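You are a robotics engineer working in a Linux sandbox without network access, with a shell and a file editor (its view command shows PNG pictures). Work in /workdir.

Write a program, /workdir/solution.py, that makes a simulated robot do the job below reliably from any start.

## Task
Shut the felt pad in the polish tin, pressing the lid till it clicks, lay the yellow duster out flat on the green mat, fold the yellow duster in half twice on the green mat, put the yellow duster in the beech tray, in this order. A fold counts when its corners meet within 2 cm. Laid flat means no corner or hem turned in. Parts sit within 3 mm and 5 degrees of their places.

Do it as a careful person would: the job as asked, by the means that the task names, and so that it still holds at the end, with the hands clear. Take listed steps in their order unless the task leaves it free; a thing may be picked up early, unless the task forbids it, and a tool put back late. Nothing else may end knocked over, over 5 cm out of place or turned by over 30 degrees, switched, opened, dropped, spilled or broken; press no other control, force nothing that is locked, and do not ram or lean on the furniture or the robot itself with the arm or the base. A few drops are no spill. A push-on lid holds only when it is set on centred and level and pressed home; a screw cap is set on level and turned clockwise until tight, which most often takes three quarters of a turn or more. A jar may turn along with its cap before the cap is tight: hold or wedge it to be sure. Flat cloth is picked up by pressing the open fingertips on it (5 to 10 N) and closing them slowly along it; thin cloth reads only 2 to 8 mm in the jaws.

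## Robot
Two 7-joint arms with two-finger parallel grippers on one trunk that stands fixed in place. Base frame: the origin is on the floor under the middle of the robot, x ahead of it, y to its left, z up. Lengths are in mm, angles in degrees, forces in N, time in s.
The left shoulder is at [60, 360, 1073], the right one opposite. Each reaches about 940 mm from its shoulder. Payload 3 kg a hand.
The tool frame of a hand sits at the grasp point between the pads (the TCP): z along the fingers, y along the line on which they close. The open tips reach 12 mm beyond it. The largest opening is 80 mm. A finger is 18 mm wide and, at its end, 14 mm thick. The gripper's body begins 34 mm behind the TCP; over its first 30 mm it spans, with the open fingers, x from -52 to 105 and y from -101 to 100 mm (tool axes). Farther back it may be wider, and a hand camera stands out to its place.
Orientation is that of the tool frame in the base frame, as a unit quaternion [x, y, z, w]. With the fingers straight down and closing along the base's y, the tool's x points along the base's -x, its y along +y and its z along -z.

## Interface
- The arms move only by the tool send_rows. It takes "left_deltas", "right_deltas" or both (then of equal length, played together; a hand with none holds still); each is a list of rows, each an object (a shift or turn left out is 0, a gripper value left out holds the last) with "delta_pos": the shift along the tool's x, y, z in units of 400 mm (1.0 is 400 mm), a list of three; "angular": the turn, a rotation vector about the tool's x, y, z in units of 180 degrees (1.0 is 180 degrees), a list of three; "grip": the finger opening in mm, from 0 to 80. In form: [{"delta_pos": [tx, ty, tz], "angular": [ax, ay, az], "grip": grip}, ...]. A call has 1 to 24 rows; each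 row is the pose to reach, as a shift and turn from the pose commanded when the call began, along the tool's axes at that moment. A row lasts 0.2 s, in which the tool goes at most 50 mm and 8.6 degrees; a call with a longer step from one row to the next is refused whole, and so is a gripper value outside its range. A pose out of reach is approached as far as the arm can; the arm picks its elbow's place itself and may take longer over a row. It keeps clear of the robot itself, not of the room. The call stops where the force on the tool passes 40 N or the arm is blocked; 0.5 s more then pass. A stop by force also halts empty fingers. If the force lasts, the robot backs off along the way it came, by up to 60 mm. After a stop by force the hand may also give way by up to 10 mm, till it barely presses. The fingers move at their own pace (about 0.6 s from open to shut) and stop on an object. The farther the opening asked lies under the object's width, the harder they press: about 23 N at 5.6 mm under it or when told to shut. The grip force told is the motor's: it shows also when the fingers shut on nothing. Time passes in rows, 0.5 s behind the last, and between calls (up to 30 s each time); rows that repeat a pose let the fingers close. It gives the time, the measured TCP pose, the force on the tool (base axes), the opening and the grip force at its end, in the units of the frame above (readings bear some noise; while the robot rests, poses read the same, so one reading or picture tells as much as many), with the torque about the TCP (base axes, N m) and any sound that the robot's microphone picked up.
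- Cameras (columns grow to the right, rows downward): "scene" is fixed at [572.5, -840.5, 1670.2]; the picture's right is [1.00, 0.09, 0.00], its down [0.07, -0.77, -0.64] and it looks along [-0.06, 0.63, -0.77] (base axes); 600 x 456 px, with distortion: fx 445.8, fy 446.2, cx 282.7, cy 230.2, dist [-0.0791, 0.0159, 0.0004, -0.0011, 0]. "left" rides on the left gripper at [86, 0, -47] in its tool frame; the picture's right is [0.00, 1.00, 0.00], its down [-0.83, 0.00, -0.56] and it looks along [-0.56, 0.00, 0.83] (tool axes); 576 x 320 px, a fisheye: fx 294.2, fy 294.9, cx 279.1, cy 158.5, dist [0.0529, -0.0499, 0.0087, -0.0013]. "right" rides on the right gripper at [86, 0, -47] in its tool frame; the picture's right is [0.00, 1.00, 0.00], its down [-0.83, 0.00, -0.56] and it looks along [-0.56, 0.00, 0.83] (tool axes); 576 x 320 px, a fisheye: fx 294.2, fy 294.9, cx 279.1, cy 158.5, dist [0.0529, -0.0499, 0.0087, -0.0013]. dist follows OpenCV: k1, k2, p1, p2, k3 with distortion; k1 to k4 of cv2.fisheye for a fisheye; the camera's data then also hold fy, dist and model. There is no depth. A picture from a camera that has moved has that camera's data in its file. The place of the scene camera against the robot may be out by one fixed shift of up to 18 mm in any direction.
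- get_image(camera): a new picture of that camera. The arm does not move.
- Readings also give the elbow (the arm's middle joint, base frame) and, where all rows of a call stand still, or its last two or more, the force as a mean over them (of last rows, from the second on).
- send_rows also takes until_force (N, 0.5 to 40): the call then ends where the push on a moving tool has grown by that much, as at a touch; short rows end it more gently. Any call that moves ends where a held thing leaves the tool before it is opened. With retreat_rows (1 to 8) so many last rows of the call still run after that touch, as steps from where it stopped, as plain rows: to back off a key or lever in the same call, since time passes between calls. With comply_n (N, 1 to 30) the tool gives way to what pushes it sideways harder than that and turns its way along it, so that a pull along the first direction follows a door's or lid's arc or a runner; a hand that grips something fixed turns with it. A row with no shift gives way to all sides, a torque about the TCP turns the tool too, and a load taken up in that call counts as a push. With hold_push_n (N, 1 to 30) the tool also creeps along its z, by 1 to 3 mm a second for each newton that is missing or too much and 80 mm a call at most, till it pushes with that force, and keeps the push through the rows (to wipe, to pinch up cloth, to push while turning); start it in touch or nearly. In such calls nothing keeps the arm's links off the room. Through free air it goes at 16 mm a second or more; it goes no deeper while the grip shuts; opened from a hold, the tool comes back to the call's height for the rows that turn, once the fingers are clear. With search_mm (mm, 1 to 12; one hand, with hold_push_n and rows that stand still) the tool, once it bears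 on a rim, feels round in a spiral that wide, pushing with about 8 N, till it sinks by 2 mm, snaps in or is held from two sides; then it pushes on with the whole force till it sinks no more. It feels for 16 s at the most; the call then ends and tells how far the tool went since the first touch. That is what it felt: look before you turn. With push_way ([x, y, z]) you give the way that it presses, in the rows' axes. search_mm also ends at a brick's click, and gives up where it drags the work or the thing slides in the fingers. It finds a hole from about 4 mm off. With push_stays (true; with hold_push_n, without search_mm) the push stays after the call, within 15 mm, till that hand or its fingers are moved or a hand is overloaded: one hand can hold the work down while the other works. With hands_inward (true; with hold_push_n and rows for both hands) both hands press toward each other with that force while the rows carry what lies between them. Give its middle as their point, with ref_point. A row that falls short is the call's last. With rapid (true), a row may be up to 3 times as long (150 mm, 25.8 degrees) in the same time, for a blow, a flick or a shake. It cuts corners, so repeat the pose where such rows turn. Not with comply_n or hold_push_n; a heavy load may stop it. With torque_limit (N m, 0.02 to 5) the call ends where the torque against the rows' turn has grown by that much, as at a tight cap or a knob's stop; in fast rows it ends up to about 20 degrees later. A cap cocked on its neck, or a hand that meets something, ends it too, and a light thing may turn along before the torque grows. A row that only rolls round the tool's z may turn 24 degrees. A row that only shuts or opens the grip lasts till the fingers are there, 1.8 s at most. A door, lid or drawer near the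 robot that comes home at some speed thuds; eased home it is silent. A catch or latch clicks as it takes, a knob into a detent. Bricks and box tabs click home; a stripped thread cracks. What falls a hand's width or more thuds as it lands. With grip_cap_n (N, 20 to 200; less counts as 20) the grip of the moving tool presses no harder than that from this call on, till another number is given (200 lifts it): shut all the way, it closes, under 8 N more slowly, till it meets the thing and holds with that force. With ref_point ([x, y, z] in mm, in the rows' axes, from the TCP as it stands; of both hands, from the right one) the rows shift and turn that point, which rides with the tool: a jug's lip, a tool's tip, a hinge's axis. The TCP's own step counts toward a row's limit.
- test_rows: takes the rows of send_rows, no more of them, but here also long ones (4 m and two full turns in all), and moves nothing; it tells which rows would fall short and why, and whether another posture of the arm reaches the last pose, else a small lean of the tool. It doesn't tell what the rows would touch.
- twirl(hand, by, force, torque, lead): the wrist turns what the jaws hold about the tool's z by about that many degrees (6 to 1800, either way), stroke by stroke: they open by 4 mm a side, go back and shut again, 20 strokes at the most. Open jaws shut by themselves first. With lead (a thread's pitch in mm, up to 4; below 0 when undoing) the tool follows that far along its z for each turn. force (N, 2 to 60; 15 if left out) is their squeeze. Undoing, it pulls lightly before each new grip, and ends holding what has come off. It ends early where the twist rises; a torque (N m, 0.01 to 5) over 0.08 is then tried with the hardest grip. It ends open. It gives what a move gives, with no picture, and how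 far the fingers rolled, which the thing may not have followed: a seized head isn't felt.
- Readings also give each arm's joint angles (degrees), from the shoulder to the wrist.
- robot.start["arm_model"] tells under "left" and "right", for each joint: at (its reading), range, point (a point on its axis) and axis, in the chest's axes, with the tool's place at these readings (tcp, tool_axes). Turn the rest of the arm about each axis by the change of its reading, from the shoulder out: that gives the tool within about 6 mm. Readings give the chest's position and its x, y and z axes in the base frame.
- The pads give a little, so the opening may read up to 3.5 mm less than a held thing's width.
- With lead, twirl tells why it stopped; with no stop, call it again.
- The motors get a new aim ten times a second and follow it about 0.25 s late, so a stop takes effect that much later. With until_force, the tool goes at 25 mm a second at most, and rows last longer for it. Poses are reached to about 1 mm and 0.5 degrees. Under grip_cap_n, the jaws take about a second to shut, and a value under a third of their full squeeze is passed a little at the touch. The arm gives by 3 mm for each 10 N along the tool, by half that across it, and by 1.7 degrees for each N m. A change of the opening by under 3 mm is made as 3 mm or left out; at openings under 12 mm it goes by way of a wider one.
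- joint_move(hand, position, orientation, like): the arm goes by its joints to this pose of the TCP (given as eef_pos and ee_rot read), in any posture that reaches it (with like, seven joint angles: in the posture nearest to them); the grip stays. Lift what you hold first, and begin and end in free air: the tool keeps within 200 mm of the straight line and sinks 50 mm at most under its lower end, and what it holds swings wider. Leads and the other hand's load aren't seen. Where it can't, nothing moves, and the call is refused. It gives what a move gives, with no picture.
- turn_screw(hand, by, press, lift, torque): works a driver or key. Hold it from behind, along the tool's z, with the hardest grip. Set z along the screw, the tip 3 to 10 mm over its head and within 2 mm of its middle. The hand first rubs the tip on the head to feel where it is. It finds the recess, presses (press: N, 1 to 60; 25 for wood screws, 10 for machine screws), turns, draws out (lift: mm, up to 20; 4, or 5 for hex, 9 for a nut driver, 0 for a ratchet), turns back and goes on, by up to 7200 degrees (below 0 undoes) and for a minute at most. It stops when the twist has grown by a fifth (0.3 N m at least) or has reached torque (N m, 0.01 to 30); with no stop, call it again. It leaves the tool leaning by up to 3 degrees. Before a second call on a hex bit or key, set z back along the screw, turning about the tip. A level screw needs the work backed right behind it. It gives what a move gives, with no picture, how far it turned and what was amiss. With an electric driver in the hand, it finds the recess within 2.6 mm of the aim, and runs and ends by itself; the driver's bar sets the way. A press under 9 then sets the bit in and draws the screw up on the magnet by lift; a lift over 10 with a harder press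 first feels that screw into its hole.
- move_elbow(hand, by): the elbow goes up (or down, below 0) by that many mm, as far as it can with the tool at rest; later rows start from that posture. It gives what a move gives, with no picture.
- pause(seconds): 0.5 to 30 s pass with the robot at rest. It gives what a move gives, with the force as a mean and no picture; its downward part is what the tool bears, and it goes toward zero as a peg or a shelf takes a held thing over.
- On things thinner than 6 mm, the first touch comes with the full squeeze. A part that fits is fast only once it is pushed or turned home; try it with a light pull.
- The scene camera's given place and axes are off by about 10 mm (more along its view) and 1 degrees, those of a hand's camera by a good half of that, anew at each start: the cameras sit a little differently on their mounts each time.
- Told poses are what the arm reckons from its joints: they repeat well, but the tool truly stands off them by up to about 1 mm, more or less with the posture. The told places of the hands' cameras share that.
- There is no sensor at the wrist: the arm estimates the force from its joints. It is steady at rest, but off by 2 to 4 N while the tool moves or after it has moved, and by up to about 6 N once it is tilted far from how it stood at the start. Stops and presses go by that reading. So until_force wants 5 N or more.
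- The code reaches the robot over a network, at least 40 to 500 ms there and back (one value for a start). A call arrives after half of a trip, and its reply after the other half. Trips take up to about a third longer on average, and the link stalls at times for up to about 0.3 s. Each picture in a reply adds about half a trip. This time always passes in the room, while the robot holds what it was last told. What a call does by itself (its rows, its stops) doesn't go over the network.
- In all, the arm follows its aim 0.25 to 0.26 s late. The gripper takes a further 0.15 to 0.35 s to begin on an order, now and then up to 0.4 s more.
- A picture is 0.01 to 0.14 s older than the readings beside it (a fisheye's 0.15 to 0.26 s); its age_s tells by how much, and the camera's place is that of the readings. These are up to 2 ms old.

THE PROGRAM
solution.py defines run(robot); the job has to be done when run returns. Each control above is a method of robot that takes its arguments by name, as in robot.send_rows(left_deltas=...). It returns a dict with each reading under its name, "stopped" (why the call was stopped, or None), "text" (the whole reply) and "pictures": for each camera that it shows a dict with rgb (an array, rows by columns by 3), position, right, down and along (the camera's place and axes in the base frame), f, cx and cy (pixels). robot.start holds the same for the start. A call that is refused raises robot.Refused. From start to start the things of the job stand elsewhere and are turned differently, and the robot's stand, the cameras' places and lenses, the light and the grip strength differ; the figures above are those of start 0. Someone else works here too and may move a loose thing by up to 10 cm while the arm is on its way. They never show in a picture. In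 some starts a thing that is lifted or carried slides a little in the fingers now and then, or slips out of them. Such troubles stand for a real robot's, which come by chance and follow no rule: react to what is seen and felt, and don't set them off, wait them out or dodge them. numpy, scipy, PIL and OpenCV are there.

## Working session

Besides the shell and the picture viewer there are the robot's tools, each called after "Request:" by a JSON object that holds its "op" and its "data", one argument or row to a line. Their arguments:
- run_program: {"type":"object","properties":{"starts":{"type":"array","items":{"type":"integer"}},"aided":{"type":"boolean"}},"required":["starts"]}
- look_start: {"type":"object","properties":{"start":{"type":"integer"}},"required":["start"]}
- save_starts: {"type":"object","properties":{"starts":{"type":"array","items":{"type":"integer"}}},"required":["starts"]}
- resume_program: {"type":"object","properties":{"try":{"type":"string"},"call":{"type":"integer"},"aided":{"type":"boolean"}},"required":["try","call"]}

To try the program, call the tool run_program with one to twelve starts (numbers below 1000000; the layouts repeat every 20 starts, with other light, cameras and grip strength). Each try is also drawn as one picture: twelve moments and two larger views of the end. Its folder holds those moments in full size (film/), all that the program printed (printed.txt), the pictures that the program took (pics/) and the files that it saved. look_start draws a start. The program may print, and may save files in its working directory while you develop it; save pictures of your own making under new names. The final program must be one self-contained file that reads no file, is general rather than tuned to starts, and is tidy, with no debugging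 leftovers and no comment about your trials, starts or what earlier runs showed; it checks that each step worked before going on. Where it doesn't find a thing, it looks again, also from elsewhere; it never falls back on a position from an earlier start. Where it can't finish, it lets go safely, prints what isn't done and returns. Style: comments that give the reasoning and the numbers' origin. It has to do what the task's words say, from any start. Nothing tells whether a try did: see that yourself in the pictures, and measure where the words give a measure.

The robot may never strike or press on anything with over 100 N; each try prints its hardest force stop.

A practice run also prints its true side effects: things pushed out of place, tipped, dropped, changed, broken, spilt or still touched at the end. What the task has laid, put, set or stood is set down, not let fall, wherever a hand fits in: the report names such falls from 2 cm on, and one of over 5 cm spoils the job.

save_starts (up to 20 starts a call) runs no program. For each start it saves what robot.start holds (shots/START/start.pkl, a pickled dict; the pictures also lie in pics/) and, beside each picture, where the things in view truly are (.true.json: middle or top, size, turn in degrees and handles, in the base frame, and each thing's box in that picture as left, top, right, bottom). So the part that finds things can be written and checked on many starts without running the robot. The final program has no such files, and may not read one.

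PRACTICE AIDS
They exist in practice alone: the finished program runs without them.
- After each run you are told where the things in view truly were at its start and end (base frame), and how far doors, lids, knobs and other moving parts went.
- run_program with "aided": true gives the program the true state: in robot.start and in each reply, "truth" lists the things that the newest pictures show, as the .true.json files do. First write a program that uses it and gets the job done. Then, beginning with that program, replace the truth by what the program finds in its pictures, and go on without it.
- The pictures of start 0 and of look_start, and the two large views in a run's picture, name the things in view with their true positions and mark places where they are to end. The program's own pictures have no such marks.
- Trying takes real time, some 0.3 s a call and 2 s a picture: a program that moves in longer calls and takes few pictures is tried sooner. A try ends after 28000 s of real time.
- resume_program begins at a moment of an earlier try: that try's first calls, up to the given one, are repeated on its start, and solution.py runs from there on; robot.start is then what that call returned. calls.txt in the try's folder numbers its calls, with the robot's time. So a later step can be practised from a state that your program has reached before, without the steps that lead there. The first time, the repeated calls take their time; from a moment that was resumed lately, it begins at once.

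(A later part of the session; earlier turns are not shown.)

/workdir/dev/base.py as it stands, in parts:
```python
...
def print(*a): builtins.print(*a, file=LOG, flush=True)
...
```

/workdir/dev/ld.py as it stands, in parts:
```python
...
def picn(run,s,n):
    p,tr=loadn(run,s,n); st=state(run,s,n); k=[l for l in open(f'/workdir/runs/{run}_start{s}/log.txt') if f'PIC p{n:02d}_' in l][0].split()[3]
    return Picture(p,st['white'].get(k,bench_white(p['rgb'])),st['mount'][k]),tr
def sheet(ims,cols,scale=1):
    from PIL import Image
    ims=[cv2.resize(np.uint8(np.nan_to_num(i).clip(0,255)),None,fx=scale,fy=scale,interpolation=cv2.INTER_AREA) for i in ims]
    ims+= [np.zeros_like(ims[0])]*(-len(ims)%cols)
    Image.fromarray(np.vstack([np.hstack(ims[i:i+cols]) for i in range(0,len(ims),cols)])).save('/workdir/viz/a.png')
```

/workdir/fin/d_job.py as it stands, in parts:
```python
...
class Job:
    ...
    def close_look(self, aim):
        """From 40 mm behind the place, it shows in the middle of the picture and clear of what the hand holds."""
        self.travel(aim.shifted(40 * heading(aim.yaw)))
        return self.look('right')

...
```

```bash
cd /workdir && sed -n 1,340p fin/d_job.py
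```

```text
# ---------------------------------------------------------------- planning

class Grasp(NamedTuple):
    """How a round thing is taken: height of the TCP above the bench, jaw opening before, grip force."""
    high: float
    opening: float
    force: float


# The pad is held by its upper edge so that it hangs into the tin while the tips stay above the rim.
# The lid is held with the tips 4 mm above its skirt's edge.
GRASPS = {'pad': Grasp(22.5, 56, 20), 'lid': Grasp(16, 74, 40), 'tin': Grasp(34, 74, 40)}
CARRY = BENCH + 78                 # a held pad passes 15 mm over the tin's rim, and has not far to fall


def plan_grasp(place, grasp, lean, others, tray, yaw_now):
    """The reachable aim at a round thing that keeps fingers and palm clearest of its neighbours, or None."""
    fingers = [(x, side * (grasp.opening / 2 + y), TIP) for x in (-9, 9) for y in (0, FINGER) for side in (-1, 1)]
    palm = [(x, y, -34) for x in (-52, 0, 52, 105) for y in (-100, -50, 0, 50, 100)]
    choices = []
    for yaw in bearing(place - shoulder('right')) + np.arange(20, 201, 10):      # within the last joint's range
        aim = Aim(place + (BENCH + grasp.high) * Z, yaw, pitch=lean)
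        if spare_reach('right', aim) > 12:
            room = min(min([max(tray.gap(p), p[2] - BENCH - TRAY_HIGH)] +
                           [max(length(flat(p) - other) - LID_RADIUS, p[2] - BENCH - high) for other, high in others])
                       for p in aim.at + aim.turn().apply(fingers + palm))
            choices.append((abs(yaw - yaw_now) / 100 - min(room, 8), aim))
    return min(choices, key=lambda choice: choice[0], default=(None, None))[1]


def plan_tray_route(tray, limit, tin):
    """The shortest way to slide the tray wholly to the right of y = limit without meeting the tin, or None."""
    if tray.corners()[:, 1].max() < limit + 3:
        return []
    routes = []
    for angle in (tray.angle, tray.angle / 2, 0):
        for forward in range(-30, 201, 10):
            aside = Box(tray.centre + forward * X, angle, TRAY_SIDE, TRAY_SIDE)
            end = Box(aside.centre + (limit - aside.corners()[:, 1].max()) * Y, angle, TRAY_SIDE, TRAY_SIDE)
            for route in ([end], [aside, end]):
                gap = min(a.toward(b, share).gap(tin) - LID_RADIUS
                          for a, b in zip([tray] + route, route) for share in np.linspace(0.1, 1, 10))
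                cost = length(end.centre - tray.centre) + abs(forward) + abs(angle - tray.angle) + 30 * len(route)
                if gap > 8:
                    routes.append((cost + 20 * max(0, 20 - gap), route))
    return min(routes, key=lambda route: route[0], default=(None, None))[1]


def is_flat(outline):
    """A hem turned in by 15 mm, or a corner by 20 mm, shortens a side or a diagonal beyond these bounds."""
    corners = corners_of(outline)
    sides = np.linalg.norm(corners - np.roll(corners, 1, axis=0), axis=1)
    diagonals = np.linalg.norm(corners[:2] - corners[2:], axis=1)
    return sides.min() > CLOTH - 13 and diagonals.mean() > CLOTH * 2 ** 0.5 - 10 and area(outline) > 0.95 * CLOTH ** 2


def upright(hand, at, turned=0.0, grip=None):
    """Fingers straight down and closing along x, with the camera on the outer side, away from the other hand."""
    return Aim(at, turned - 90 * SIDE[hand], grip=grip)


def other(hand):
    return HANDS[hand == 'left']


# ---------------------------------------------------------------- the job

ON_CLOTH = BENCH + TIP + 3         # TCP height at which upright fingertips just meet the cloth


class Job:
    def __init__(self, robot):
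        self.arms = Arms(robot)
        self.white, self.mount = {}, dict.fromkeys(HANDS, np.zeros(6))
        self.mat = self.edge = self.tray = self.lane = self.duster = None
        self.places = {}           # where the pad, the lid and the tin were last seen
        self.held = None           # the aim at which the round thing now in the right hand was taken
        self.tray_way_home, self.tin_home = [], None

    # ------------------------------------------------------------ looking

    def look(self, hand):
        shot = self.arms.shot(hand)
        if hand not in self.white:
            self.white[hand] = bench_white(shot['rgb'])
        return Picture(shot, self.white[hand], self.mount[hand])

    def view(self, hand, aim):
        """A picture from the aim, or from as near to it as the arm gets."""
        while spare_reach(hand, aim) < 20:
            aim = aim.shifted(10 * unit(shoulder(hand) - aim.at))
        self.stand_aside(other(hand), aim.at)
        self.arms.fly(hand, aim, 10)
        return self.look(hand)

    def stand_aside(self, hand, place):
        """Keep a hand out of the way, and out of the picture, of the other one when that goes to the place."""
        if SIDE[hand] * (self.arms.pose(hand).at - place)[1] < 370:
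            self.arms.fly(hand, Aim(np.array([480, place[1] + 400 * SIDE[hand], BENCH + 270]), -60 * SIDE[hand]), 20)

    def search(self, what, hand, aims, finder):
        """Look from one place after another until the finder has the thing."""
        for aim in aims:
            found = finder(self.view(hand, aim))
            if found is not None:
                return found
        raise Unfinished(f'{what} is nowhere to be seen')

    def overhead(self, place, yaw, pitch=20):
        """From 370 mm up and pitched by 20 degrees, a camera sees 195 mm to either side of the TCP past the fingers."""
        return [Aim(flat(place) + [dx, dy, BENCH + 370], yaw + turn, pitch=pitch, grip=80)
                for dx, dy, turn in ((0, 0, 0), (0, -70, 0), (0, 70, 0), (-70, 0, -np.sign(yaw) * 60), (70, 0, 0))]

    def survey(self):
        """Find the mat, calibrate both cameras on it, and find the bench's near edge."""
        for shift in (0, 100 * Y, -100 * X - 100 * Y):
            self.arms.move({hand: Aim(np.array([560, 280 * SIDE[hand], BENCH + 390]) + shift, 0, pitch=30, grip=80)
                            for hand in HANDS}, within=20)
            pictures = [(hand, self.look(hand)) for hand in HANDS]
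            mat = find_mat([picture for _, picture in pictures], 550 * X, 450)
            if mat is None:
                continue
            for hand in HANDS:
                for forward, high, yaw, pitch in ((0, 300, 80, 20), (170, 160, 0, 20), (-130, 160, 0, 20),
                                                  (-150, 150, -90, 10), (0, 370, -90, 20)):
                    aim = Aim(mat.centre + [forward, 0, BENCH + high], yaw * SIDE[hand], pitch=pitch)
                    pictures.append((hand, self.view(hand, aim)))
            mount, self.mat, miss = calibrate(pictures, mat)
            self.edge = find_bench_edge([picture for _, picture in pictures], self.mat)
            if miss < 0.6 and self.edge is not None:
                self.mount = mount
                return
        raise Unfinished('the mat and the edge of the bench could not be made out')

    def see_tray(self):
        near = self.tray.centre if self.tray else self.mat.centre + [-50, -280, 0]
        self.tray = self.search('the tray', 'right', self.overhead(near, 0), lambda picture: find_tray(picture, near))
        return self.tray

    def see_board(self):
        near = self.mat.centre + [40, 240, 0]
        return self.search('the board', 'left', self.overhead(near, -90), lambda picture: find_board(picture, near))

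    def see_duster(self, near, high=2.0):
        """The whole outline of the duster, seen by whichever hand gets above it."""
        for _ in range(4):
            # Near the trunk the arms are cramped, and the pictures are wide enough along x.
            spot = np.array([max(near[0], self.mat.centre[0] - 60), near[1], 0])
            hand = 'left' if spare_reach('left', self.overhead(spot, -90)[0]) > 25 else 'right'

            def finder(picture):
                outline = find_duster(picture, near, high)
                return None if outline is None else (outline, picture)
            outline, picture = self.search('the duster', hand, self.overhead(spot, -90 * SIDE[hand]), finder)
            near = Box.around(outline).centre
            if picture.in_plain_view(near + (outline - near) * 1.04 + (BENCH + high) * Z):
                break
        self.duster = near
        return outline

    # ------------------------------------------------------------ the tin

    def seek(self, name):
        """Find a round thing anywhere on the right part of the bench."""
        aims = [Aim(self.mat.centre + [dx, dy, BENCH + 340], yaw, pitch=10)
                for dx, dy, yaw in ((110, -320, 0), (150, -330, 90), (150, -150, 45), (-30, -300, 0))]
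        self.places[name.split()[-1]] = self.search(
            f'the {name}', 'right', aims, lambda picture: find_round(picture, name, self.mat.centre + [150, -300, 0], 340))

    def grasp_at(self, key, place, grasp, lean):
        others = [(spot, SHUT_HIGH if name == 'tin' else PAD_HIGH) for name, spot in self.places.items() if name != key]
        return plan_grasp(place, grasp, lean, others, self.tray, self.arms.pose('right').yaw)

    def travel(self, aim):
        """To a place among the small things, at a height that clears them all."""
        self.arms.rise('right', CARRY)
        self.arms.move({'right': aim._replace(at=flat(aim.at) + CARRY * Z)}, step=30)

    def close_look(self, aim):
        """From 40 mm behind the place, it shows in the middle of the picture and clear of what the hand holds."""
        self.travel(aim.shifted(40 * heading(aim.yaw)))
        return self.look('right')

    def approach(self, name, grasp, target=None):
        """The aim at a round thing, once a close look finds it where it was last seen. It may get moved meanwhile.

        Far things need the hand to lean outward, and what is taken with a lean is level only at that lean."""
        key = name.split()[-1]
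        for _ in range(6):
            leans = [self.held.pitch] if self.held else (0, 10, 20, 30)
            plans = (self.grasp_at(key, self.places[key], grasp, lean) for lean in leans
                     if target is None or self.grasp_at(key, target, grasp, lean))
            aim = next(filter(None, plans), None)
            if aim is None:
                raise Unfinished(f'the {name} is out of reach')
            found = find_round(self.close_look(aim), name, self.places[key], 120)
            if found is None:
                self.seek(name)
                continue
            moved, self.places[key] = length(found - self.places[key]), found
            if moved < 6:
                return aim._replace(at=found + aim.at[2] * Z)
        raise Unfinished(f'the {name} does not stay in one place')

    def take(self, name, target):
        """Take hold of a round thing, in a way that also reaches the target."""
        grasp = GRASPS[name.split()[-1]]
        self.arms.grip(['right'], grasp.opening)
        aim = self.approach(name, grasp, target)
        self.travel(aim)
        self.arms.move({'right': aim.shifted(32 * Z)}, within=0.8)
        if self.arms.feel({'right': aim}, 10):
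            raise Unfinished(f'a finger landed on the {name}')
        self.arms.grip(['right'], 0, grasp.force)
        if abs(self.arms.opening('right') + 1.5 - 2 * ROUND[name].radius) > 5:      # the pads give a little
            raise Unfinished(f'the {name} is not in the jaws')
        self.held = aim

    def bring(self, name, aim):
        """Carry what is held to above the aim, and make sure that it has not slipped out."""
        self.travel(aim)
        if self.arms.opening('right') < 2 * ROUND[name].radius - 7:
            raise Unfinished(f'the {name} slipped from the hand')

    def release(self):
        self.held = None
        self.arms.grip(['right'], min(80, self.arms.opening('right') + 16))
        self.arms.rise('right', CARRY)

    def set_down(self, aim):
        self.travel(aim)
        self.arms.move({'right': aim.shifted(20 * Z)})
        self.arms.feel({'right': aim.shifted(-2 * Z)})
        self.release()

    def free_right_hand(self):
        """What is still held goes back to where it was taken."""
        if self.held and self.arms.opening('right') > 20:
            self.set_down(self.held)
        else:
            self.release()

    def persist(self, step, tidy, tries=4):
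        """Try a step again after what went wrong has been tidied up."""
        for attempt in range(tries):
            try:
                return step()
            except Unfinished as trouble:
                if attempt == tries - 1:
                    raise
                print(f'Trying again: {trouble}.')
                tidy()

    def put_pad_in_tin(self):
        self.see_tray()
        for name in ('empty tin', 'pad', 'lid'):
            self.seek(name)
        self.persist(self.try_pad, self.free_right_hand)
        del self.places['pad']

    def try_pad(self):
        self.take('pad', self.places['tin'])
        aim = self.approach('empty tin', Grasp(TIN_HIGH + TIP, 40, 0))
        # The jaws are wider than the mouth: stop with the tips' lowest edge 2 mm over the rim, 11 mm above the wax.
        aim = aim.shifted((2 + TIP * (np.cos(np.radians(aim.pitch)) - 1) + 9 * np.sin(np.radians(aim.pitch))) * Z)
        self.bring('pad', aim)
        self.arms.move({'right': aim.shifted(16 * Z)}, within=0.8)
        bumped = self.arms.feel({'right': aim}, 8)
        centre, share = fit_rings(self.look('right'), self.places['tin'], TIN_WALL)
        if bumped and self.arms.pose('right').at[2] > aim.at[2] + 4 or share < 0.4 or length(centre - flat(aim.at)) > 4:
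            raise Unfinished('the pad does not hang in the tin')
        self.release()
        if find_round(self.close_look(aim), 'filled tin', centre, 40) is None:
            raise Unfinished('the pad is not in the tin')

    def shut_tin(self):
        self.persist(self.try_lid, self.free_right_hand)
        del self.places['lid']

    def try_lid(self):
        self.take('lid', self.places['tin'])
        aim = self.approach('filled tin', GRASPS['lid']._replace(high=GRASPS['lid'].high + SHUT_HIGH - LID_HIGH))
        self.bring('lid', aim)
        self.arms.move({'right': aim.shifted(17 * Z)}, within=0.5)           # the lid goes 11 mm over the neck
        if not self.arms.feel({'right': aim.shifted(-8 * Z)}, 6):
            raise Unfinished('the lid met no tin')
        heard = str(self.arms.state.get('heard'))
        pose = self.arms.pose('right')
        self.arms.play([{'right': pose}] * 10, hold_push_n=28, push_way=list(pose.turn().inv().apply(-Z)))
        heard += str(self.arms.state.get('heard'))
        if 'snap' not in heard and 'click' not in heard:
            raise Unfinished('the lid did not click')
        self.release()
        found = find_round(self.close_look(aim), 'shut tin', self.places['tin'], 40)
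        if found is None:
            raise Unfinished('the lid is not on the tin')
        self.places['tin'] = found

    # ------------------------------------------------------------ making room

    def carry_tin(self, place):
        def step():
            self.take('shut tin', place)
            self.set_down(self.grasp_at('tin', place, GRASPS['tin'], self.held.pitch))
            self.places['tin'] = place
        self.persist(step, self.free_right_hand)

    def slide_tray(self, route):
        """By its left wall, without lifting it."""
        def on_wall(tray, high=23):
            return Aim(tray.centre + (TRAY_SIDE - TRAY_WALL) / 2 * tray.across + (BENCH + high) * Z, tray.angle)

        def step():
            tray = self.see_tray()
            self.arms.move({'right': on_wall(tray, 100)._replace(grip=26)}, {'right': on_wall(tray, 45)}, within=1.5)
            if self.arms.feel({'right': on_wall(tray)}, 10):
                raise Unfinished('a finger landed on the tray')
            self.arms.grip(['right'], 0)
            if self.arms.opening('right') < 3:
                raise Unfinished("the tray's wall is not in the jaws")
            self.arms.move(*({'right': on_wall(stop)} for stop in route), step=20, turn=4)
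            self.tray = route[-1]
            self.release()
            if length(self.see_tray().centre - route[-1].centre) > 12:
                raise Unfinished('the tray did not follow the hand')
        self.persist(step, self.release, 3)

    def make_room(self):
        """Board and tray overlap the mat. Choose a lane for the duster between them and clear its right side.

        The duster sweeps 175 mm to either side of the lane. Within these bounds of the lane it lies wholly
        on the mat, and the board need never be pushed by more than the 5 cm that are allowed."""
        board = self.see_board()
        self.lane = self.mat.centre + np.clip(board.corners()[:, 1].min() - self.mat.centre[1] - 175, -30, 15) * Y
        tray, tin = self.see_tray(), self.places['tin']
        swept = Box(self.lane, 0, 350, 330)
        spots = [tin] + [tin + far * heading(way) for far in range(20, 201, 20) for way in (-90, -45, 0)]
        for spot in spots:
            clear = swept.gap(spot) > LID_RADIUS and (spot is tin or (
                tray.gap(spot) > 60 and self.grasp_at('tin', spot, GRASPS['tin'], 0) and spot[1] > self.mat.centre[1] - 460))
```

```bash
cd /workdir && sed -n 340,680p fin/d_job.py
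```

```text
                tray.gap(spot) > 60 and self.grasp_at('tin', spot, GRASPS['tin'], 0) and spot[1] > self.mat.centre[1] - 460))
            route = plan_tray_route(tray, self.lane[1] - 180, spot) if clear else None
            if route is not None:
                break
        else:
            raise Unfinished('there is no room for the duster')
        if spot is not tin:
            self.tin_home = tin
            self.carry_tin(spot)
        if route:
            self.tray_way_home = route[-2::-1] + [tray]
            self.slide_tray(route)

    def put_back(self):
        if self.tray_way_home:
            route, self.tray_way_home = self.tray_way_home, []
            self.slide_tray(route)
        if self.tin_home is not None:
            place, self.tin_home = self.tin_home, None
            self.carry_tin(place)

    def push_board(self):
        """Nudge the board's nearer end out of the lane with shut fingers. It mostly turns, so its middle moves little."""
        board = self.see_board()
        need = self.lane[1] + 175 - board.corners()[:, 1].min()
        if need > 5:
            along = -np.sign(board.angle) * (140 if abs(board.angle) > 8 else 60)
            spot = board.centre - BOARD[1] / 2 * board.across + along * board.along + (BENCH + TIP + 7) * Z
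            start = Aim(spot - 30 * board.across, board.angle - 180, pitch=20, grip=0)     # leaning, to reach a far end
            # The corner moves a sixth more than the spot that is pushed.
            end = start._replace(at=spot + (0.85 * need - FINGER) * board.across)
            self.arms.move({'left': start.shifted(90 * Z)}, {'left': start})
            self.arms.move({'left': end}, step=10)
            self.arms.move({'left': end.shifted(-10 * board.across)}, {'left': end.shifted(100 * Z - 10 * board.across)})

    # ------------------------------------------------------------ handling cloth

    def make_way(self, aims):
        for hand in set(HANDS) - set(aims):
            self.stand_aside(hand, aims[other(hand)].at)

    def land(self, aims):
        """Set the fingertips on the cloth."""
        self.make_way(aims)
        self.arms.move({hand: aim.shifted(110 * Z) for hand, aim in aims.items()},
                       {hand: aim.shifted(30 * Z) for hand, aim in aims.items()}, within=2)
        self.arms.move(aims, step=10, within=5)

    def press(self, hands, force, *stages, step=25.0, grips=(None,) * 3):
        """Press with that force: first on the spot, through the given openings, then along the level stages."""
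        poses = {hand: self.arms.pose(hand) for hand in hands}
        rows = [{hand: pose._replace(grip=grip) for hand, pose in poses.items()} for grip in grips]
        level = [{hand: aim._replace(at=flat(aim.at) + poses[hand].at[2] * Z) for hand, aim in stage.items()} for stage in stages]
        if level:
            rows += self.arms.rows(level, step, 7.5)
        self.arms.play(rows[:24], hold_push_n=force)
        if len(rows) > 24:
            self.press(hands, force, stages[-1], step=step, grips=(None,))

    def slide(self, hand, start, *ends):
        """Two fingertips pressed on the cloth drag it along, and turn it, without creasing it."""
        self.land({hand: start})
        for end in ends:
            self.press([hand], 5, {hand: end})
        self.arms.lift([hand], 60)

    def pinch(self, aims):
        """Gather a ridge under each hand. Returns whether both hold cloth; if not, they leave it."""
        self.land(aims)
        self.press(aims, 7, grips=(None, None, None, 0))
        self.arms.play([{hand: self.arms.pose(hand).shifted(2 * Z)._replace(grip=0) for hand in aims}] * 2)
        if min(map(self.arms.opening, aims)) > 1:
            return True
        self.press(aims, 6, grips=(None, max(aim.grip for aim in aims.values()), None))
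        self.arms.lift(aims, 60)
        return False

    def hook(self, ys, deep, roll, leans):
        """Take all layers where they hang over the bench's edge; a pinch from above gets the top one only.

        The fingers lean by 22 degrees toward the bench, as far as the arms go so near the trunk. The outer
        one dips under the overhang, comes up along the edge, and stays put while the inner one shuts on it."""
        def stage(x, z, opening=68, grip=None):
            aims = {}
            for hand, y in ys.items():
                aim = upright(hand, np.array([self.edge + x, y, BENCH + z]))._replace(roll=roll * SIDE[hand], pitch=-leans[hand])
                aims[hand] = aim.shifted(aim.turn().apply([0, SIDE[hand] * opening / 2, -TIP])) \
                    ._replace(grip=opening if grip is None else grip)
            return aims

        ready = {hand: upright(hand, np.array([self.edge + 125, y + 40 * SIDE[hand], BENCH + 220])) for hand, y in ys.items()}
        self.make_way(ready)
        for hand, aim in ready.items():
            self.arms.fly(hand, aim, 20)
            self.arms.swing(hand, aim)
        self.arms.move(stage(45, 70))
        self.arms.move(stage(-17 - deep, 25), stage(-17 - deep, -deep), step=20, within=1)
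        self.arms.move(stage(-4, -deep), step=4, within=5)
        self.arms.move(stage(3, 4), stage(9, 11), step=3, within=5)
        self.arms.play([stage(9, 11, opening) for opening in np.linspace(68, 13, 11)] + [stage(9, 11, 4, 0)] * 3, grip_cap_n=40)
        return min(map(self.arms.opening, ys))

    def unhook(self, hands):
        self.arms.grip(hands, 40)
        self.arms.move({hand: self.arms.pose(hand).shifted(-12 * X) for hand in hands}, step=6, within=10)
        self.arms.move({hand: self.arms.pose(hand).shifted(70 * Z + 20 * X) for hand in hands}, within=10)

    def bring_to_edge(self, hand, outline, turn, y, aside, overhang, high):
        """Slide the folded duster, turned by 0 or 90 degrees, until it juts out over the bench's near edge.

        Its near side is not straight, so the overhang is measured where it matters, `aside` of its middle."""
        for attempt in range(4):
            box = Box.around(outline, -turn)
            rim = outline - box.centre
            goal = np.array([self.edge - overhang - (rim @ box.along)[abs(rim @ box.across - aside) < 8].min(), y, 0])
            off = box.centre - goal
            if not turn and abs(off[0]) < 2.5 and abs(off[1]) < 15 and abs(box.angle) < 2 or attempt == 3:
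                break
            opening = 80 if box.long > 200 else 60
            self.slide(hand, upright(hand, box.centre + (ON_CLOTH + high - 3) * Z, box.angle, opening), upright(hand, goal))
            outline, turn = self.see_duster(goal, high), 0
        if abs(off[0]) > 6:
            raise Unfinished("the duster could not be brought to the bench's edge")
        return outline

    # ------------------------------------------------------------ the duster

    def fetch_duster(self):
        """The duster lies in a Z-shaped pleat along the board. Drag it onto the mat and turn it across the lane."""
        board = self.see_board()
        strip = Box.around(self.see_duster(board.centre + 50 * Y, BOARD_HIGH + 2))
        # Both fingertips, 47 mm from the TCP, are to bear on the board, and on the pleat where it has three layers.
        spots = [(abs(along) + 3 * abs(across - 12), strip.centre + along * strip.along + across * strip.across)
                 for along in range(-110, 111, 5) for across in range(-15, 21, 5)]
        spots = [(cost + 20 * max(0, 10 + max(board.gap(spot + end * strip.along) for end in (-47, 47))), spot) for cost, spot in spots]
        spot = min(spots, key=lambda choice: choice[0])[1]
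        self.land({'left': upright('left', spot + (ON_CLOTH + BOARD_HIGH + 1) * Z, strip.angle, 80)})
        brink = upright('left', spot - (BOARD[1] / 2 + 22 + (spot - board.centre) @ board.across) * board.across, board.angle)
        self.press(['left'], 5, {'left': brink})
        self.arms.move({'left': brink.shifted((ON_CLOTH + 2) * Z)}, step=5, within=5)
        self.press(['left'], 5, {'left': brink.shifted(-60 * board.across)})
        self.press(['left'], 5, {'left': upright('left', self.lane + [(spot - strip.centre) @ strip.along, -30, 0])})
        self.arms.lift(['left'], 60)
        strip = Box.around(self.see_duster(self.lane, 6))
        if self.mat.gap(strip.centre) > -60:
            raise Unfinished('the duster did not come off the board')
        self.push_board()

        # The pleat's upper hem faces left. A quarter turn makes it face away from the robot, with the lower
        # hem, which runs 9.5 degrees off the outline, square to the lane at the mat's near side.
        goal = self.lane - 140 * X
        for attempt in range(3):
            if attempt and length(strip.centre - goal) < 10 and abs(strip.angle + 99.5) < 3:
                break
            halfway = [] if attempt else [upright('left', self.lane, (strip.angle - 99.5) / 2).shifted(-12 * X)]
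            self.slide('left', upright('left', strip.centre + 12 * strip.across + (ON_CLOTH + 1) * Z, strip.angle, 80),
                       *halfway, upright('left', goal + 12 * X, -99.5))
            strip = Box.around(self.see_duster(goal, 6), -100)
        return strip

    def lay_flat(self):
        strip = self.fetch_duster()
        # Places on the pleat are measured from the end of its lower hem, along that hem and across it.
        origin = strip.centre - 125 * strip.along - 51 * strip.across
        along, across = heading(strip.angle + 9.5), heading(strip.angle + 99.5)
        ends = {'left': (np.array([-8, 36]), np.array([27, 275])), 'right': (np.array([232, 24]), np.array([268, 270]))}

        def stage(share, high, grip=0):
            places = {hand: start + (end - start) * share for hand, (start, end) in ends.items()}
            return {hand: upright(hand, origin + s * along + t * across + (ON_CLOTH + high) * Z, bearing(across), grip)
                    for hand, (s, t) in places.items()}

        # Pinch the top layer 30 mm inside both ends of its hem, and carry that hem over in an arc.
        if not any(self.pinch(stage(0, 1, 38)) for _ in range(3)):
            raise Unfinished('the top layer of the duster could not be pinched')
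        self.arms.move(stage(0.12, 75), stage(0.5, 115), stage(0.85, 80), stage(1.04, 30), step=30, within=10)
        self.arms.move(stage(1, 0), step=8, within=5)
        self.press(HANDS, 6, grips=(0, 0, 0, 46, 46))          # opening under pressure spreads the pinched ridges
        self.arms.lift(HANDS, 50)

        for stroke in range(6):
            outline = self.see_duster(self.lane)
            if stroke >= 2 and is_flat(outline):
                break
            corners = corners_of(outline)
            self.stretch(*(corners[[2, 0]] if stroke % 2 == FIRST else corners[[3, 1]]))
        else:
            raise Unfinished('the duster does not lie flat')
        if max(map(self.mat.gap, corners_of(outline))) > -2:
            box = Box.around(outline)
            self.slide('left', upright('left', box.centre + ON_CLOTH * Z, box.angle, 80), upright('left', self.lane))
        self.duster = self.lane

    def stretch(self, left, right):
        """Shut fingertips draw two opposite corners apart; they slip a little once the diagonal is taut."""
        way, draw = unit(left - right), max(0, CLOTH * 2 ** 0.5 - 6 - length(left - right)) / 2 + 5
        aims = {hand: upright(hand, corner - 32 * SIDE[hand] * way + ON_CLOTH * Z, grip=0) for hand, corner in zip(HANDS, (left, right))}
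        self.land(aims)
        self.press(HANDS, 5, {hand: aim.shifted(SIDE[hand] * draw * way) for hand, aim in aims.items()}, step=4)
        self.arms.lift(HANDS, 60)

    def fold_once(self):
        """Lifted by its middle line the duster hangs in two equal halves. Laid down in a drag, they stay so."""
        for _ in range(3):
            corners = corners_of(self.see_duster(self.duster))
            middles = {'left': corners[2:].mean(axis=0), 'right': corners[:2].mean(axis=0)}
            way = unit(middles['left'] - middles['right'])
            if self.pinch({hand: upright(hand, middle - 22 * SIDE[hand] * way + (ON_CLOTH - 1) * Z, bearing(way) - 90, 44)
                           for hand, middle in middles.items()}):
                break
        else:
            raise Unfinished('the middle of the duster could not be pinched')
        half = length(middles['left'] - middles['right']) / 2 - 22

        def stage(x, high, grip=0):
            return {hand: upright(hand, self.lane + [x, half * SIDE[hand], BENCH + high], grip=grip) for hand in HANDS}

        far = next(x for x in range(175, 0, -5) if all(spare_reach(*item) > 8 for item in stage(x, 175).items()))
        self.arms.move(stage((corners.mean(axis=0) - self.lane)[0], 190), stage(far, 175), step=25, within=10)
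        if min(map(self.arms.opening, HANDS)) < 0.8:
            raise Unfinished('the duster slipped from a hand')
        self.arms.move(stage(80, 132), stage(-45, 35), stage(-75, 20), step=20, within=10)
        self.arms.move(stage(-80, 22, 30), stage(-85, 30, 30), stage(-90, 70, 30), step=10, within=10)

    def fold_twice(self):
        """Turn the half-folded duster end on to the robot, hook both layers of its near end and carry them over."""
        outline = self.see_duster(self.lane, 4)
        box = Box.around(outline)
        if abs(box.long - CLOTH / 2) > 22 or abs(box.wide - CLOTH) > 25:
            raise Unfinished('the first fold is not even')
        # Both arms reach the bench's edge best near the robot's middle.
        y = min(np.clip(0, self.lane[1] - 20, self.lane[1] + 75), self.mat.centre[1] + 115)
        leans = {'left': 12, 'right': 8.4}           # the wrists stand apart, so that the hands fit side by side
        for attempt in range(3):
            outline = self.bring_to_edge('left', outline, 0 if attempt else 90, y, 55, OVER2, 4)
            _, far_folded, far_open, near_open = corners_of(outline)
            ys = {'left': near_open[1] - 17, 'right': near_open[1] - 122}
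            if self.hook(ys, 12, ROLL2, leans) > 1.9:       # a layer reads 1.2 mm
                break
            self.unhook(HANDS)
            outline = self.see_duster(self.duster, 4)
        else:
            raise Unfinished('both layers of the duster could not be hooked')
        far = (far_open[0] + far_folded[0]) / 2

        def stage(x, high, roll, grip=0):
            skew = (far_open - near_open)[1] * (x - self.edge) / CLOTH
            return {hand: upright(hand, np.array([x, y + 2.5 * SIDE[hand] + skew, BENCH + high]), grip=grip)
                    ._replace(roll=roll * SIDE[hand], pitch=-leans[hand]) for hand, y in ys.items()}

        # The hems lead and end in the jaws' depth, 30 mm beyond the TCP; the fingers roll over with them.
        end = far - BACK
        self.arms.move(stage(self.edge + 25, 60, ROLL2), step=10, within=10)
        self.arms.move(stage(self.edge + 75, 110, 11), stage(far - 160, 120, 0), stage(far - 90, 100, -10),
                       stage(end - 8, 55, -20), stage(end, 30, -20), step=20, within=2)
        self.arms.move(stage(end + 7, 32, -20, 20), stage(end + 22, 45, -20, 30), stage(end + 35, 90, -15, 30), step=10, within=10)
        self.duster = np.array([far - 75, y, 0])

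    def see_packet(self, high):
        outline = self.see_duster(self.duster, high)
        box = Box.around(outline)
        if max(abs(box.long - CLOTH / 2), abs(box.wide - CLOTH / 2)) > 28:
            raise Unfinished('the duster does not lie in even quarters')
        return outline

    def put_in_tray(self):
        """Hook the packet by its last fold, where all layers are joined, and lay it into the tray in a drag."""
        outline = self.see_packet(6)
        tray = self.see_tray()
        for _ in range(3):
            outline = self.bring_to_edge('right', outline, 0, self.lane[1] - 40, 0, OVER3, 6)
            y = Box.around(outline).centre[1]
            if self.hook({'right': y}, DEEP3, ROLL3, {'right': 0}) > HOLD3:
                break
            self.unhook(['right'])
            outline = self.see_duster(self.duster, 6)
        else:
            raise Unfinished('all layers of the duster could not be hooked')

        def stage(way, high, roll=0, grip=0):
            """`way` runs from the tray's middle toward its right wall."""
            at = tray.centre - way * tray.across + (BENCH + high) * Z
            return {'right': Aim(at, tray.angle + 180, -roll, grip=grip)}

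        held = self.arms.pose('right')
        self.arms.move({'right': held._replace(at=np.array([self.edge + 25, y, BENCH + 60]))}, step=10, within=10)
        hanging = upright('right', np.array([self.edge + 105, y, BENCH + 210]))
        self.arms.move({'right': hanging.shifted(-10 * X - 50 * Z)}, {'right': hanging},
                       {'right': hanging._replace(yaw=tray.angle + 180)}, stage(-95, 210), step=20, within=10)
        if self.arms.opening('right') < 1:
            raise Unfinished('the duster slipped from the hand')
        self.arms.move(stage(-95, 162), stage(-60, 140), stage(-10, 95, 10), stage(38, 50, 20), stage(63, 30, 20), step=12, within=10)
        self.arms.move(stage(68, 34, 20, 24), stage(78, 50, 20, 34), stage(83, 90, 10, 34), step=10, within=10)
        self.duster = tray.centre
        if max(map(tray.gap, corners_of(self.see_packet(TRAY_FLOOR + 6)))) > -TRAY_WALL + 3:
            raise Unfinished('the duster does not lie within the tray')

    # ------------------------------------------------------------ ending

    def let_go(self):
        """Set down what is held, cloth included, and clear the hands."""
        if self.held:
            self.free_right_hand()
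        holding = [hand for hand in HANDS if 0.8 < self.arms.opening(hand) < 10]
        if holding:
            self.arms.move({hand: self.arms.pose(hand).shifted(-max(0, self.arms.pose(hand).at[2] - BENCH - 45) * Z)
                            for hand in holding}, step=15, within=20)
        self.arms.grip(HANDS, 40)
        for hand in HANDS:
            self.arms.rise(hand, BENCH + 140)


FIRST, OVER2, ROLL2, BACK, OVER3, DEEP3, ROLL3, HOLD3 = 0, 12, 20, 27, 20, 12, 20, 2.0


def run(robot):
    job = Job(robot)
    steps = [('find the mat', job.survey), ('put the pad in the tin', job.put_pad_in_tin), ('shut the tin', job.shut_tin),
             ('clear the mat', job.make_room), ('lay the duster flat', job.lay_flat), ('fold it once', job.fold_once),
             ('fold it again', job.fold_twice), ('put it in the tray', job.put_in_tray),
             ('put back what was moved aside', job.put_back)]
    for index, (_, step) in enumerate(steps):
        try:
            step()
        except (Unfinished, robot.Refused) as trouble:
            print(f'Stopped: {trouble}. Not done: ' + ', '.join(name for name, _ in steps[index:]) + '.')
            try:
                job.let_go()
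                job.put_back()
            except (Unfinished, robot.Refused) as trouble:
                print(f'Could not tidy up: {trouble}.')
            return
    print('Done.')
```

```bash
cd /workdir && cat dev/var.py dev/shim.py dev/rep.py dev/ld.py dev/ed.py dev/mk.sh; ls runs
```

```text
_hook_version = Job.put_in_tray
def _nip_version(self, bite, roll):
    outline = self.see_packet(10)
    tray = self.see_tray()
    box = Box.around(outline); rim = outline - box.centre
    front = (rim @ box.along)[abs(rim @ box.across) < 8].min()
    opening = bite + 8
    at = box.centre + (front - 8 + opening / 2) * box.along + (ON_CLOTH + 1) * Z
    aim = upright('right', at, box.angle, opening)._replace(roll=roll)
    self.arms.fly('right', aim.shifted(130 * Z), 10)
    if not self.pinch({'right': aim}): raise Unfinished('no nip')
    log('   hook/hook grip_cap_n', ' o%s' % self.arms.opening('right'))
    self.look('right')
    less = bite - 18
    def stage(way, high, roll=0, grip=0):
        at = tray.centre - way * tray.across + (BENCH + high) * Z
        return {'right': Aim(at, tray.angle + 180, -roll, grip=grip)}
    hanging = upright('right', flat(at) + 80 * box.along + (BENCH + 200) * Z, box.angle)
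    self.arms.move({'right': hanging.shifted(-60 * box.along - 130 * Z)}, {'right': hanging.shifted(-10 * box.along - 50 * Z)}, {'right': hanging},
                   {'right': hanging._replace(yaw=tray.angle + 180)}, stage(-95, 200), step=20, within=10)
    self.robot_scene()
    self.arms.move(stage(-95, 162 - less), stage(-60, 140 - less), stage(-10 - less / 2, 95 - less / 2, 10), stage(38 - less, 50, 20), stage(63 - less, 30, 20), step=12, within=10)
    self.arms.move(stage(68 - less, 34, 20, 24), stage(78 - less, 50, 20, 34), stage(83 - less, 90, 10, 34), step=10, within=10)
    self.duster = tray.centre
    if max(map(tray.gap, corners_of(self.see_packet(TRAY_FLOOR + 6)))) > -TRAY_WALL + 3:
        raise Unfinished('the duster does not lie within the tray')
Job.robot_scene = lambda self: self.arms.robot.get_image(camera='scene')
def _put(self):
    t = [t for t in SPY.start['truth'] if t['name'] == 'polish tin'][0]['centre']
    v = VARIANTS.get((int(t[0]), int(t[1])), 0); log('VARIANT', v)
    if v == 0: _hook_version(self)
    else: _nip_version(self, *v)
Job.put_in_tray = _put
VARIANTS = {(829, -361): (35, 0), (684, -244): 0, (648, -237): (35, -5), (797, -227): (25, 0), (658, -255): 0, (825, -203): (35, 0), (669, -341): (25, -5), (580, -451): 0, (742, -420): (35, -5), (648, -216): (45, 0), (813, -56): 0, (766, -279): (35, 0)}

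# ---- development shim: records pictures, truth and calls
import pickle, builtins, sys, traceback
_LOG = open('log.txt', 'w')
def log(*a): builtins.print(*a, file=_LOG, flush=True)
np.set_printoptions(precision=1, suppress=True, linewidth=170)
def _where():
    fs = [f for f in traceback.extract_stack()[:-2] if f.filename.endswith('solution.py') or 'solution' in f.filename]
    return [f.name for f in fs if f.name not in ('run', '_run', 'shot', 'look', 'play', 'move', 'feel', 'grip', 'lift', 'call', '<module>', 'attempt', 'persist', 'view', 'search', 'step', 'finder', '<lambda>', '<listcomp>', '<dictcomp>')]
class Spy:
    def __init__(s, r): s.r, s.start, s.Refused, s.n, s.k, s.truth = r, r.start, r.Refused, 0, 0, {}; s.note(r.start)
    def note(s, out):
        for t in out.get('truth') or []: s.truth[t['name'] + ('T' if 'top' in t else '')] = t
    def __getattr__(s, name):
        def call(**kw):
            out = getattr(s.r, name)(**kw); s.k += 1; s.note(out); w = _where()
            if name == 'get_image':
                s.n += 1; tag = '-'.join(w[-2:]) or 'x'
                pickle.dump((out['pictures'][kw['camera']], out.get('truth')), open(f'p{s.n:02d}_{tag}.pkl', 'wb'))
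                d = s.truth.get('yellow duster')
                try: pickle.dump({k: (('Box', v.__dict__) if isinstance(v, Box) else v) for k, v in JOB.__dict__.items() if k in ('white', 'mount', 'mat', 'edge', 'tray', 'lane', 'duster', 'places')}, open(f's{s.n:02d}.pk', 'wb'))
                except Exception as e: log('nostate', e)
                log(f'#{s.k} PIC p{s.n:02d}_{tag}', kw['camera'], d and (np.int_(d['own_corners']).tolist(), d['lies_open'], d['top_z']))
            elif name == 'send_rows':
                hs = [h for h in HANDS if h + '_deltas' in kw]
                log(f"#{s.k} t={out['time']} {'/'.join(w[-2:])} n={len(kw[hs[0] + '_deltas'])}", {k: v for k, v in kw.items() if 'deltas' not in k} or '',
                    *[f"{h[0]} {out[h + '_eef_pos']} F{np.int_(np.round(out[h + '_contact_force'])).tolist()} o{out[h + '_opening']}" for h in hs],
                    out['stopped'] or '', out.get('heard') or '', [l[:150] for l in out['text'].split('\n') if 'reach' in l or 'short' in l] or '')
            return out
        return call
_init = Job.__init__
def _keep(self, robot):
    global JOB
    JOB = self; _init(self, robot)
Job.__init__ = _keep
_run = run
def run(robot):
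    global SPY
    SPY = Spy(robot); _run(SPY)
"""python dev/rep.py RUN : short report on each try of a run from the shim's log"""
import sys,glob,re,os,numpy as np
run=sys.argv[1]
for d in sorted(glob.glob(f'/workdir/runs/{run}_start*'),key=lambda d:int(d.split('start')[-1])):
    L=open(d+'/log.txt').read().split('\n') if os.path.exists(d+'/log.txt') else []
    out=[]
    for l in L:
        m=re.match(r'#(\d+) PIC (p\d+)_(\S+) \w+ \((\[\[.*\]\]), ([\d.]+), ([\d.]+)\)',l)
        if m and 'see_duster' in m.group(3):
            c=np.array(eval(m.group(4)),float)[:,:2]; t=m.group(3).split('-')[0]; o=float(m.group(5))
            D=lambda i,j:np.linalg.norm(c[i]-c[j])
            if t in('lay_flat','fold_once'): out.append(f'{m.group(2)}flat[{min(D(i,(i+1)%4) for i in range(4)):.0f},{D(0,2):.0f},{D(1,3):.0f},{o}]')
            elif t=='fold_twice' or (t=='bring_to_edge' and o>.42): out.append(f'{m.group(2)}h[{min(D(0,1),D(0,3)):.0f},{min(D(2,3),D(2,1)):.0f}]')
            elif t in('see_packet','put_in_tray','bring_to_edge'): out.append(f'{m.group(2)}Q{max(D(i,j) for i in range(4) for j in range(i)):.0f}')
        if '/hook' in l and 'grip_cap_n' in l: out.append('hook'+str(re.findall(r' o([\d.]+)',l)).replace("'",''))
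        if 'short by' in l and 'survey' not in l: out.append('SHORT'+l.split()[0]+l.split()[2])
    pr=open(d+'/printed.txt').read().strip().replace('\n',' | ')
    print(d.split('start')[-1].ljust(4),' '.join(out),'\n     ',re.sub(r'Not done: ([^,.]*).*',r'[\1]',pr)[:400])
import sys, pickle, glob, numpy as np, cv2, time
exec(open('/workdir/fin/a_head.py').read()); exec(open('/workdir/fin/c_vision.py').read())
np.set_printoptions(precision=1,suppress=True,linewidth=170)
def load(run,s,tag,k=-1):
    fs=sorted(glob.glob(f'/workdir/runs/{run}_start{s}/p[0-9]*_{tag}.pkl'))
    if not fs: return None,None
    p,tr=pickle.load(open(fs[k],'rb'))
    return p,{t['name']+('T' if 'top' in t else ''):t for t in (tr or [])}
def loadn(run,s,n):
    f=glob.glob(f'/workdir/runs/{run}_start{s}/p{n:02d}_*.pkl')[0]
    p,tr=pickle.load(open(f,'rb'))
    return p,{t['name']+('T' if 'top' in t else ''):t for t in (tr or [])}
def state(run,s,n): return pickle.load(open(f'/workdir/runs/{run}_start{s}/s{n:02d}.pk','rb'))
def picn(run,s,n):
    p,tr=loadn(run,s,n); st=state(run,s,n); k=[l for l in open(f'/workdir/runs/{run}_start{s}/log.txt') if f'PIC p{n:02d}_' in l][0].split()[3]
    return Picture(p,st['white'].get(k,bench_white(p['rgb'])),st['mount'][k]),tr
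def sheet(ims,cols,scale=1):
    from PIL import Image
    ims=[cv2.resize(np.uint8(np.nan_to_num(i).clip(0,255)),None,fx=scale,fy=scale,interpolation=cv2.INTER_AREA) for i in ims]
    ims+= [np.zeros_like(ims[0])]*(-len(ims)%cols)
    Image.fromarray(np.vstack([np.hstack(ims[i:i+cols]) for i in range(0,len(ims),cols)])).save('/workdir/viz/a.png')
def sub(f,a,b,n=1):
    s=open(f).read(); assert s.count(a)>=1,(f,a); assert n==0 or s.count(a)==n,(a,s.count(a)); open(f,'w').write(s.replace(a,b))
A_='/workdir/fin/a_head.py'; B='/workdir/fin/b_robot.py'; V='/workdir/fin/c_vision.py'; J='/workdir/fin/d_job.py'
#!/bin/bash
cd /workdir; cat "$@" > solution.py; python3 -m py_compile solution.py
002_start0
003_start6
004_start13
004_start16
004_start6
004_start9
005_start0
005_start10
005_start11
005_start16
005_start18
005_start5
005_start7
005_start8
007_start0
007_start10
007_start11
007_start20
007_start27
007_start30
007_start31
007_start40
007_start51
007_start60
007_start7
007_start71
008_start0
008_start10
008_start11
008_start20
008_start27
008_start31
008_start40
008_start47
008_start51
008_start60
008_start7
008_start71
009_start0
009_start10
009_start11
009_start18
009_start20
009_start27
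009_start31
009_start40
009_start51
009_start60
009_start7
009_start71
010_start0
010_start13
010_start14
010_start15
010_start16
010_start17
010_start19
010_start2
010_start3
010_start4
010_start6
010_start9
011_start0
011_start10
011_start11
011_start20
011_start27
011_start30
011_start31
011_start40
011_start51
011_start60
011_start7
011_start71
012_start0
012_start10
012_start11
012_start20
012_start27
012_start30
012_start31
012_start40
012_start51
012_start60
012_start7
012_start71
013_start0
013_start10
013_start11
013_start20
013_start27
013_start30
013_start31
013_start40
013_start51
013_start60
013_start7
013_start71
014_start7
015_start7
016_start7
017_start0
017_start10
017_start11
017_start20
017_start27
017_start30
017_start31
017_start40
017_start51
017_start60
017_start7
017_start71
018_start20
019_start0
020_start20
021_start20
022_start1
022_start10
022_start12
022_start13
022_start15
022_start16
022_start17
022_start19
022_start2
022_start4
022_start6
022_start9
025_start1
025_start10
025_start13
025_start15
025_start17
025_start19
025_start4
025_start9
026_start10
026_start4
027_start10
028_start10
029_start10
030_start10
031_start10
032_start10
032_start4
033_start10
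034_start10
035_start10
035_start4
036_start0
036_start1
036_start12
036_start13
036_start15
036_start16
036_start17
036_start18
036_start2
036_start3
036_start8
036_start9
```

```bash
cd /workdir && cat > dev/t7.py <<'E'
exec(open('/workdir/dev/ld.py').read())
import re
ims=[]
for s in (0,1,2,3,8,9,12,13,15,16,17,18):
    for f in sorted(glob.glob(f'/workdir/runs/036_start{s}/p*_*close_look.pkl')):
        n=int(f.split('/p')[-1][:2]); pic,tr=picn('036',s,n)
        print(s,n,f.split('_',2)[-1],[ (k,np.round(t.get('centre',t.get('top')),1)) for k,t in tr.items() if 'tin' in k or 'lid' in k or 'pad' in k][:4] if s==1 else '')
E
python dev/t7.py | head -40
```

```text
0 17 approach-close_look.pkl 
0 19 approach-close_look.pkl 
0 20 approach-close_look.pkl 
0 22 try_pad-close_look.pkl 
0 23 approach-close_look.pkl 
0 24 approach-close_look.pkl 
0 25 try_lid-close_look.pkl 
1 17 approach-close_look.pkl [('polish tin', array([ 684., -244.,  760.])), ('felt pad', array([ 670., -432.,  749.])), ('red tin lid', array([ 686., -353.,  748.]))]
1 18 approach-close_look.pkl [('polish tin', array([ 684., -244.,  760.])), ('felt pad', array([ 720., -222.,  804.])), ('red tin lid', array([ 686., -353.,  748.]))]
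1 20 try_pad-close_look.pkl [('polish tin', array([ 684., -244.,  760.])), ('felt pad', array([ 683., -243.,  770.])), ('red tin lid', array([ 686., -353.,  748.]))]
1 21 approach-close_look.pkl [('polish tin', array([ 684., -244.,  760.])), ('felt pad', array([ 683., -243.,  770.])), ('red tin lid', array([ 686., -353.,  748.]))]
1 22 approach-close_look.pkl [('polish tin', array([ 684., -244.,  760.])), ('felt pad', array([ 683., -243.,  770.])), ('red tin lid', array([ 708., -211.,  811.]))]
1 24 approach-close_look.pkl [('polish tin', array([ 684., -244.,  760.])), ('felt pad', array([ 683., -243.,  770.])), ('red tin lid', array([ 717., -223.,  808.]))]
1 26 approach-close_look.pkl [('polish tin', array([ 684., -244.,  760.])), ('felt pad', array([ 683., -243.,  770.])), ('red tin lid', array([ 719., -224.,  808.]))]
1 28 approach-close_look.pkl [('polish tin', array([ 684., -244.,  760.])), ('felt pad', array([ 683., -243.,  770.])), ('red tin lid', array([ 718., -222.,  809.]))]
1 30 approach-close_look.pkl [('polish tin', array([ 684., -244.,  760.])), ('felt pad', array([ 683., -243.,  770.])), ('red tin lid', array([ 718., -223.,  809.]))]
1 32 approach-close_look.pkl [('polish tin', array([ 684., -244.,  760.])), ('felt pad', array([ 683., -243.,  770.])), ('red tin lid', array([ 718., -223.,  808.]))]
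1 34 approach-close_look.pkl [('polish tin', array([ 684., -244.,  760.])), ('felt pad', array([ 683., -243.,  770.])), ('red tin lid', array([ 685., -351.,  748.]))]
1 35 approach-close_look.pkl [('polish tin', array([ 684., -244.,  760.])), ('felt pad', array([ 683., -243.,  770.])), ('red tin lid', array([ 709., -212.,  810.]))]
1 37 approach-close_look.pkl [('polish tin', array([ 684., -244.,  760.])), ('felt pad', array([ 683., -243.,  770.])), ('red tin lid', array([ 720., -223.,  811.]))]
1 39 approach-close_look.pkl [('polish tin', array([ 684., -244.,  760.])), ('felt pad', array([ 683., -243.,  770.])), ('red tin lid', array([ 718., -224.,  810.]))]
1 41 approach-close_look.pkl [('polish tin', array([ 684., -244.,  760.])), ('felt pad', array([ 683., -243.,  770.])), ('red tin lid', array([ 718., -222.,  811.]))]
1 43 approach-close_look.pkl [('polish tin', array([ 684., -244.,  760.])), ('felt pad', array([ 683., -243.,  770.])), ('red tin lid', array([ 718., -221.,  809.]))]
1 45 approach-close_look.pkl [('polish tin', array([ 684., -244.,  760.])), ('felt pad', array([ 683., -243.,  770.])), ('red tin lid', array([ 717., -222.,  809.]))]
1 47 approach-close_look.pkl [('polish tin', array([ 684., -244.,  760.])), ('felt pad', array([ 683., -243.,  770.])), ('red tin lid', array([ 683., -350.,  748.]))]
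1 48 approach-close_look.pkl [('polish tin', array([ 684., -244.,  760.])), ('felt pad', array([ 683., -243.,  770.])), ('red tin lid', array([ 702., -207.,  810.]))]
1 50 approach-close_look.pkl [('polish tin', array([ 684., -244.,  760.])), ('felt pad', array([ 683., -243.,  770.])), ('red tin lid', array([ 717., -223.,  810.]))]
1 52 approach-close_look.pkl [('polish tin', array([ 684., -244.,  760.])), ('felt pad', array([ 683., -243.,  770.])), ('red tin lid', array([ 718., -224.,  809.]))]
1 54 approach-close_look.pkl [('polish tin', array([ 684., -244.,  760.])), ('felt pad', array([ 683., -243.,  770.])), ('red tin lid', array([ 718., -223.,  810.]))]
1 56 approach-close_look.pkl [('polish tin', array([ 684., -244.,  760.])), ('felt pad', array([ 683., -243.,  770.])), ('red tin lid', array([ 719., -223.,  809.]))]
1 58 approach-close_look.pkl [('polish tin', array([ 684., -244.,  760.])), ('felt pad', array([ 683., -243.,  770.])), ('red tin lid', array([ 718., -222.,  809.]))]
1 60 approach-close_look.pkl [('polish tin', array([ 684., -244.,  760.])), ('felt pad', array([ 683., -243.,  770.])), ('red tin lid', array([ 681., -348.,  748.]))]
1 61 approach-close_look.pkl [('polish tin', array([ 684., -244.,  760.])), ('felt pad', array([ 683., -243.,  770.])), ('red tin lid', array([ 703., -208.,  809.]))]
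1 63 approach-close_look.pkl [('polish tin', array([ 684., -244.,  760.])), ('felt pad', array([ 683., -243.,  770.])), ('red tin lid', array([ 718., -224.,  808.]))]
1 65 approach-close_look.pkl [('polish tin', array([ 684., -244.,  760.])), ('felt pad', array([ 683., -243.,  770.])), ('red tin lid', array([ 717., -224.,  808.]))]
1 67 approach-close_look.pkl [('polish tin', array([ 684., -244.,  760.])), ('felt pad', array([ 683., -243.,  770.])), ('red tin lid', array([ 718., -222.,  808.]))]
1 69 approach-close_look.pkl [('polish tin', array([ 684., -244.,  760.])), ('felt pad', array([ 683., -243.,  770.])), ('red tin lid', array([ 717., -225.,  809.]))]
1 71 approach-close_look.pkl [('polish tin', array([ 684., -244.,  760.])), ('felt pad', array([ 683., -243.,  770.])), ('red tin lid', array([ 717., -223.,  808.]))]
2 17 approach-close_look.pkl 
2 18 approach-close_look.pkl 
```

```bash
cd /workdir && cat > dev/t7.py <<'E'
exec(open('/workdir/dev/ld.py').read())
ims=[]
for s,n in ((1,22),(1,24),(1,18),(16,24),(0,24),(2,18)):
    pic,tr=picn('036',s,n); im=pic.rgb*(150/np.percentile(pic.rgb,70))
    ims.append(im)
sheet(ims,2,1.3)
E
python dev/t7.py
```

```text
(no output)
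```

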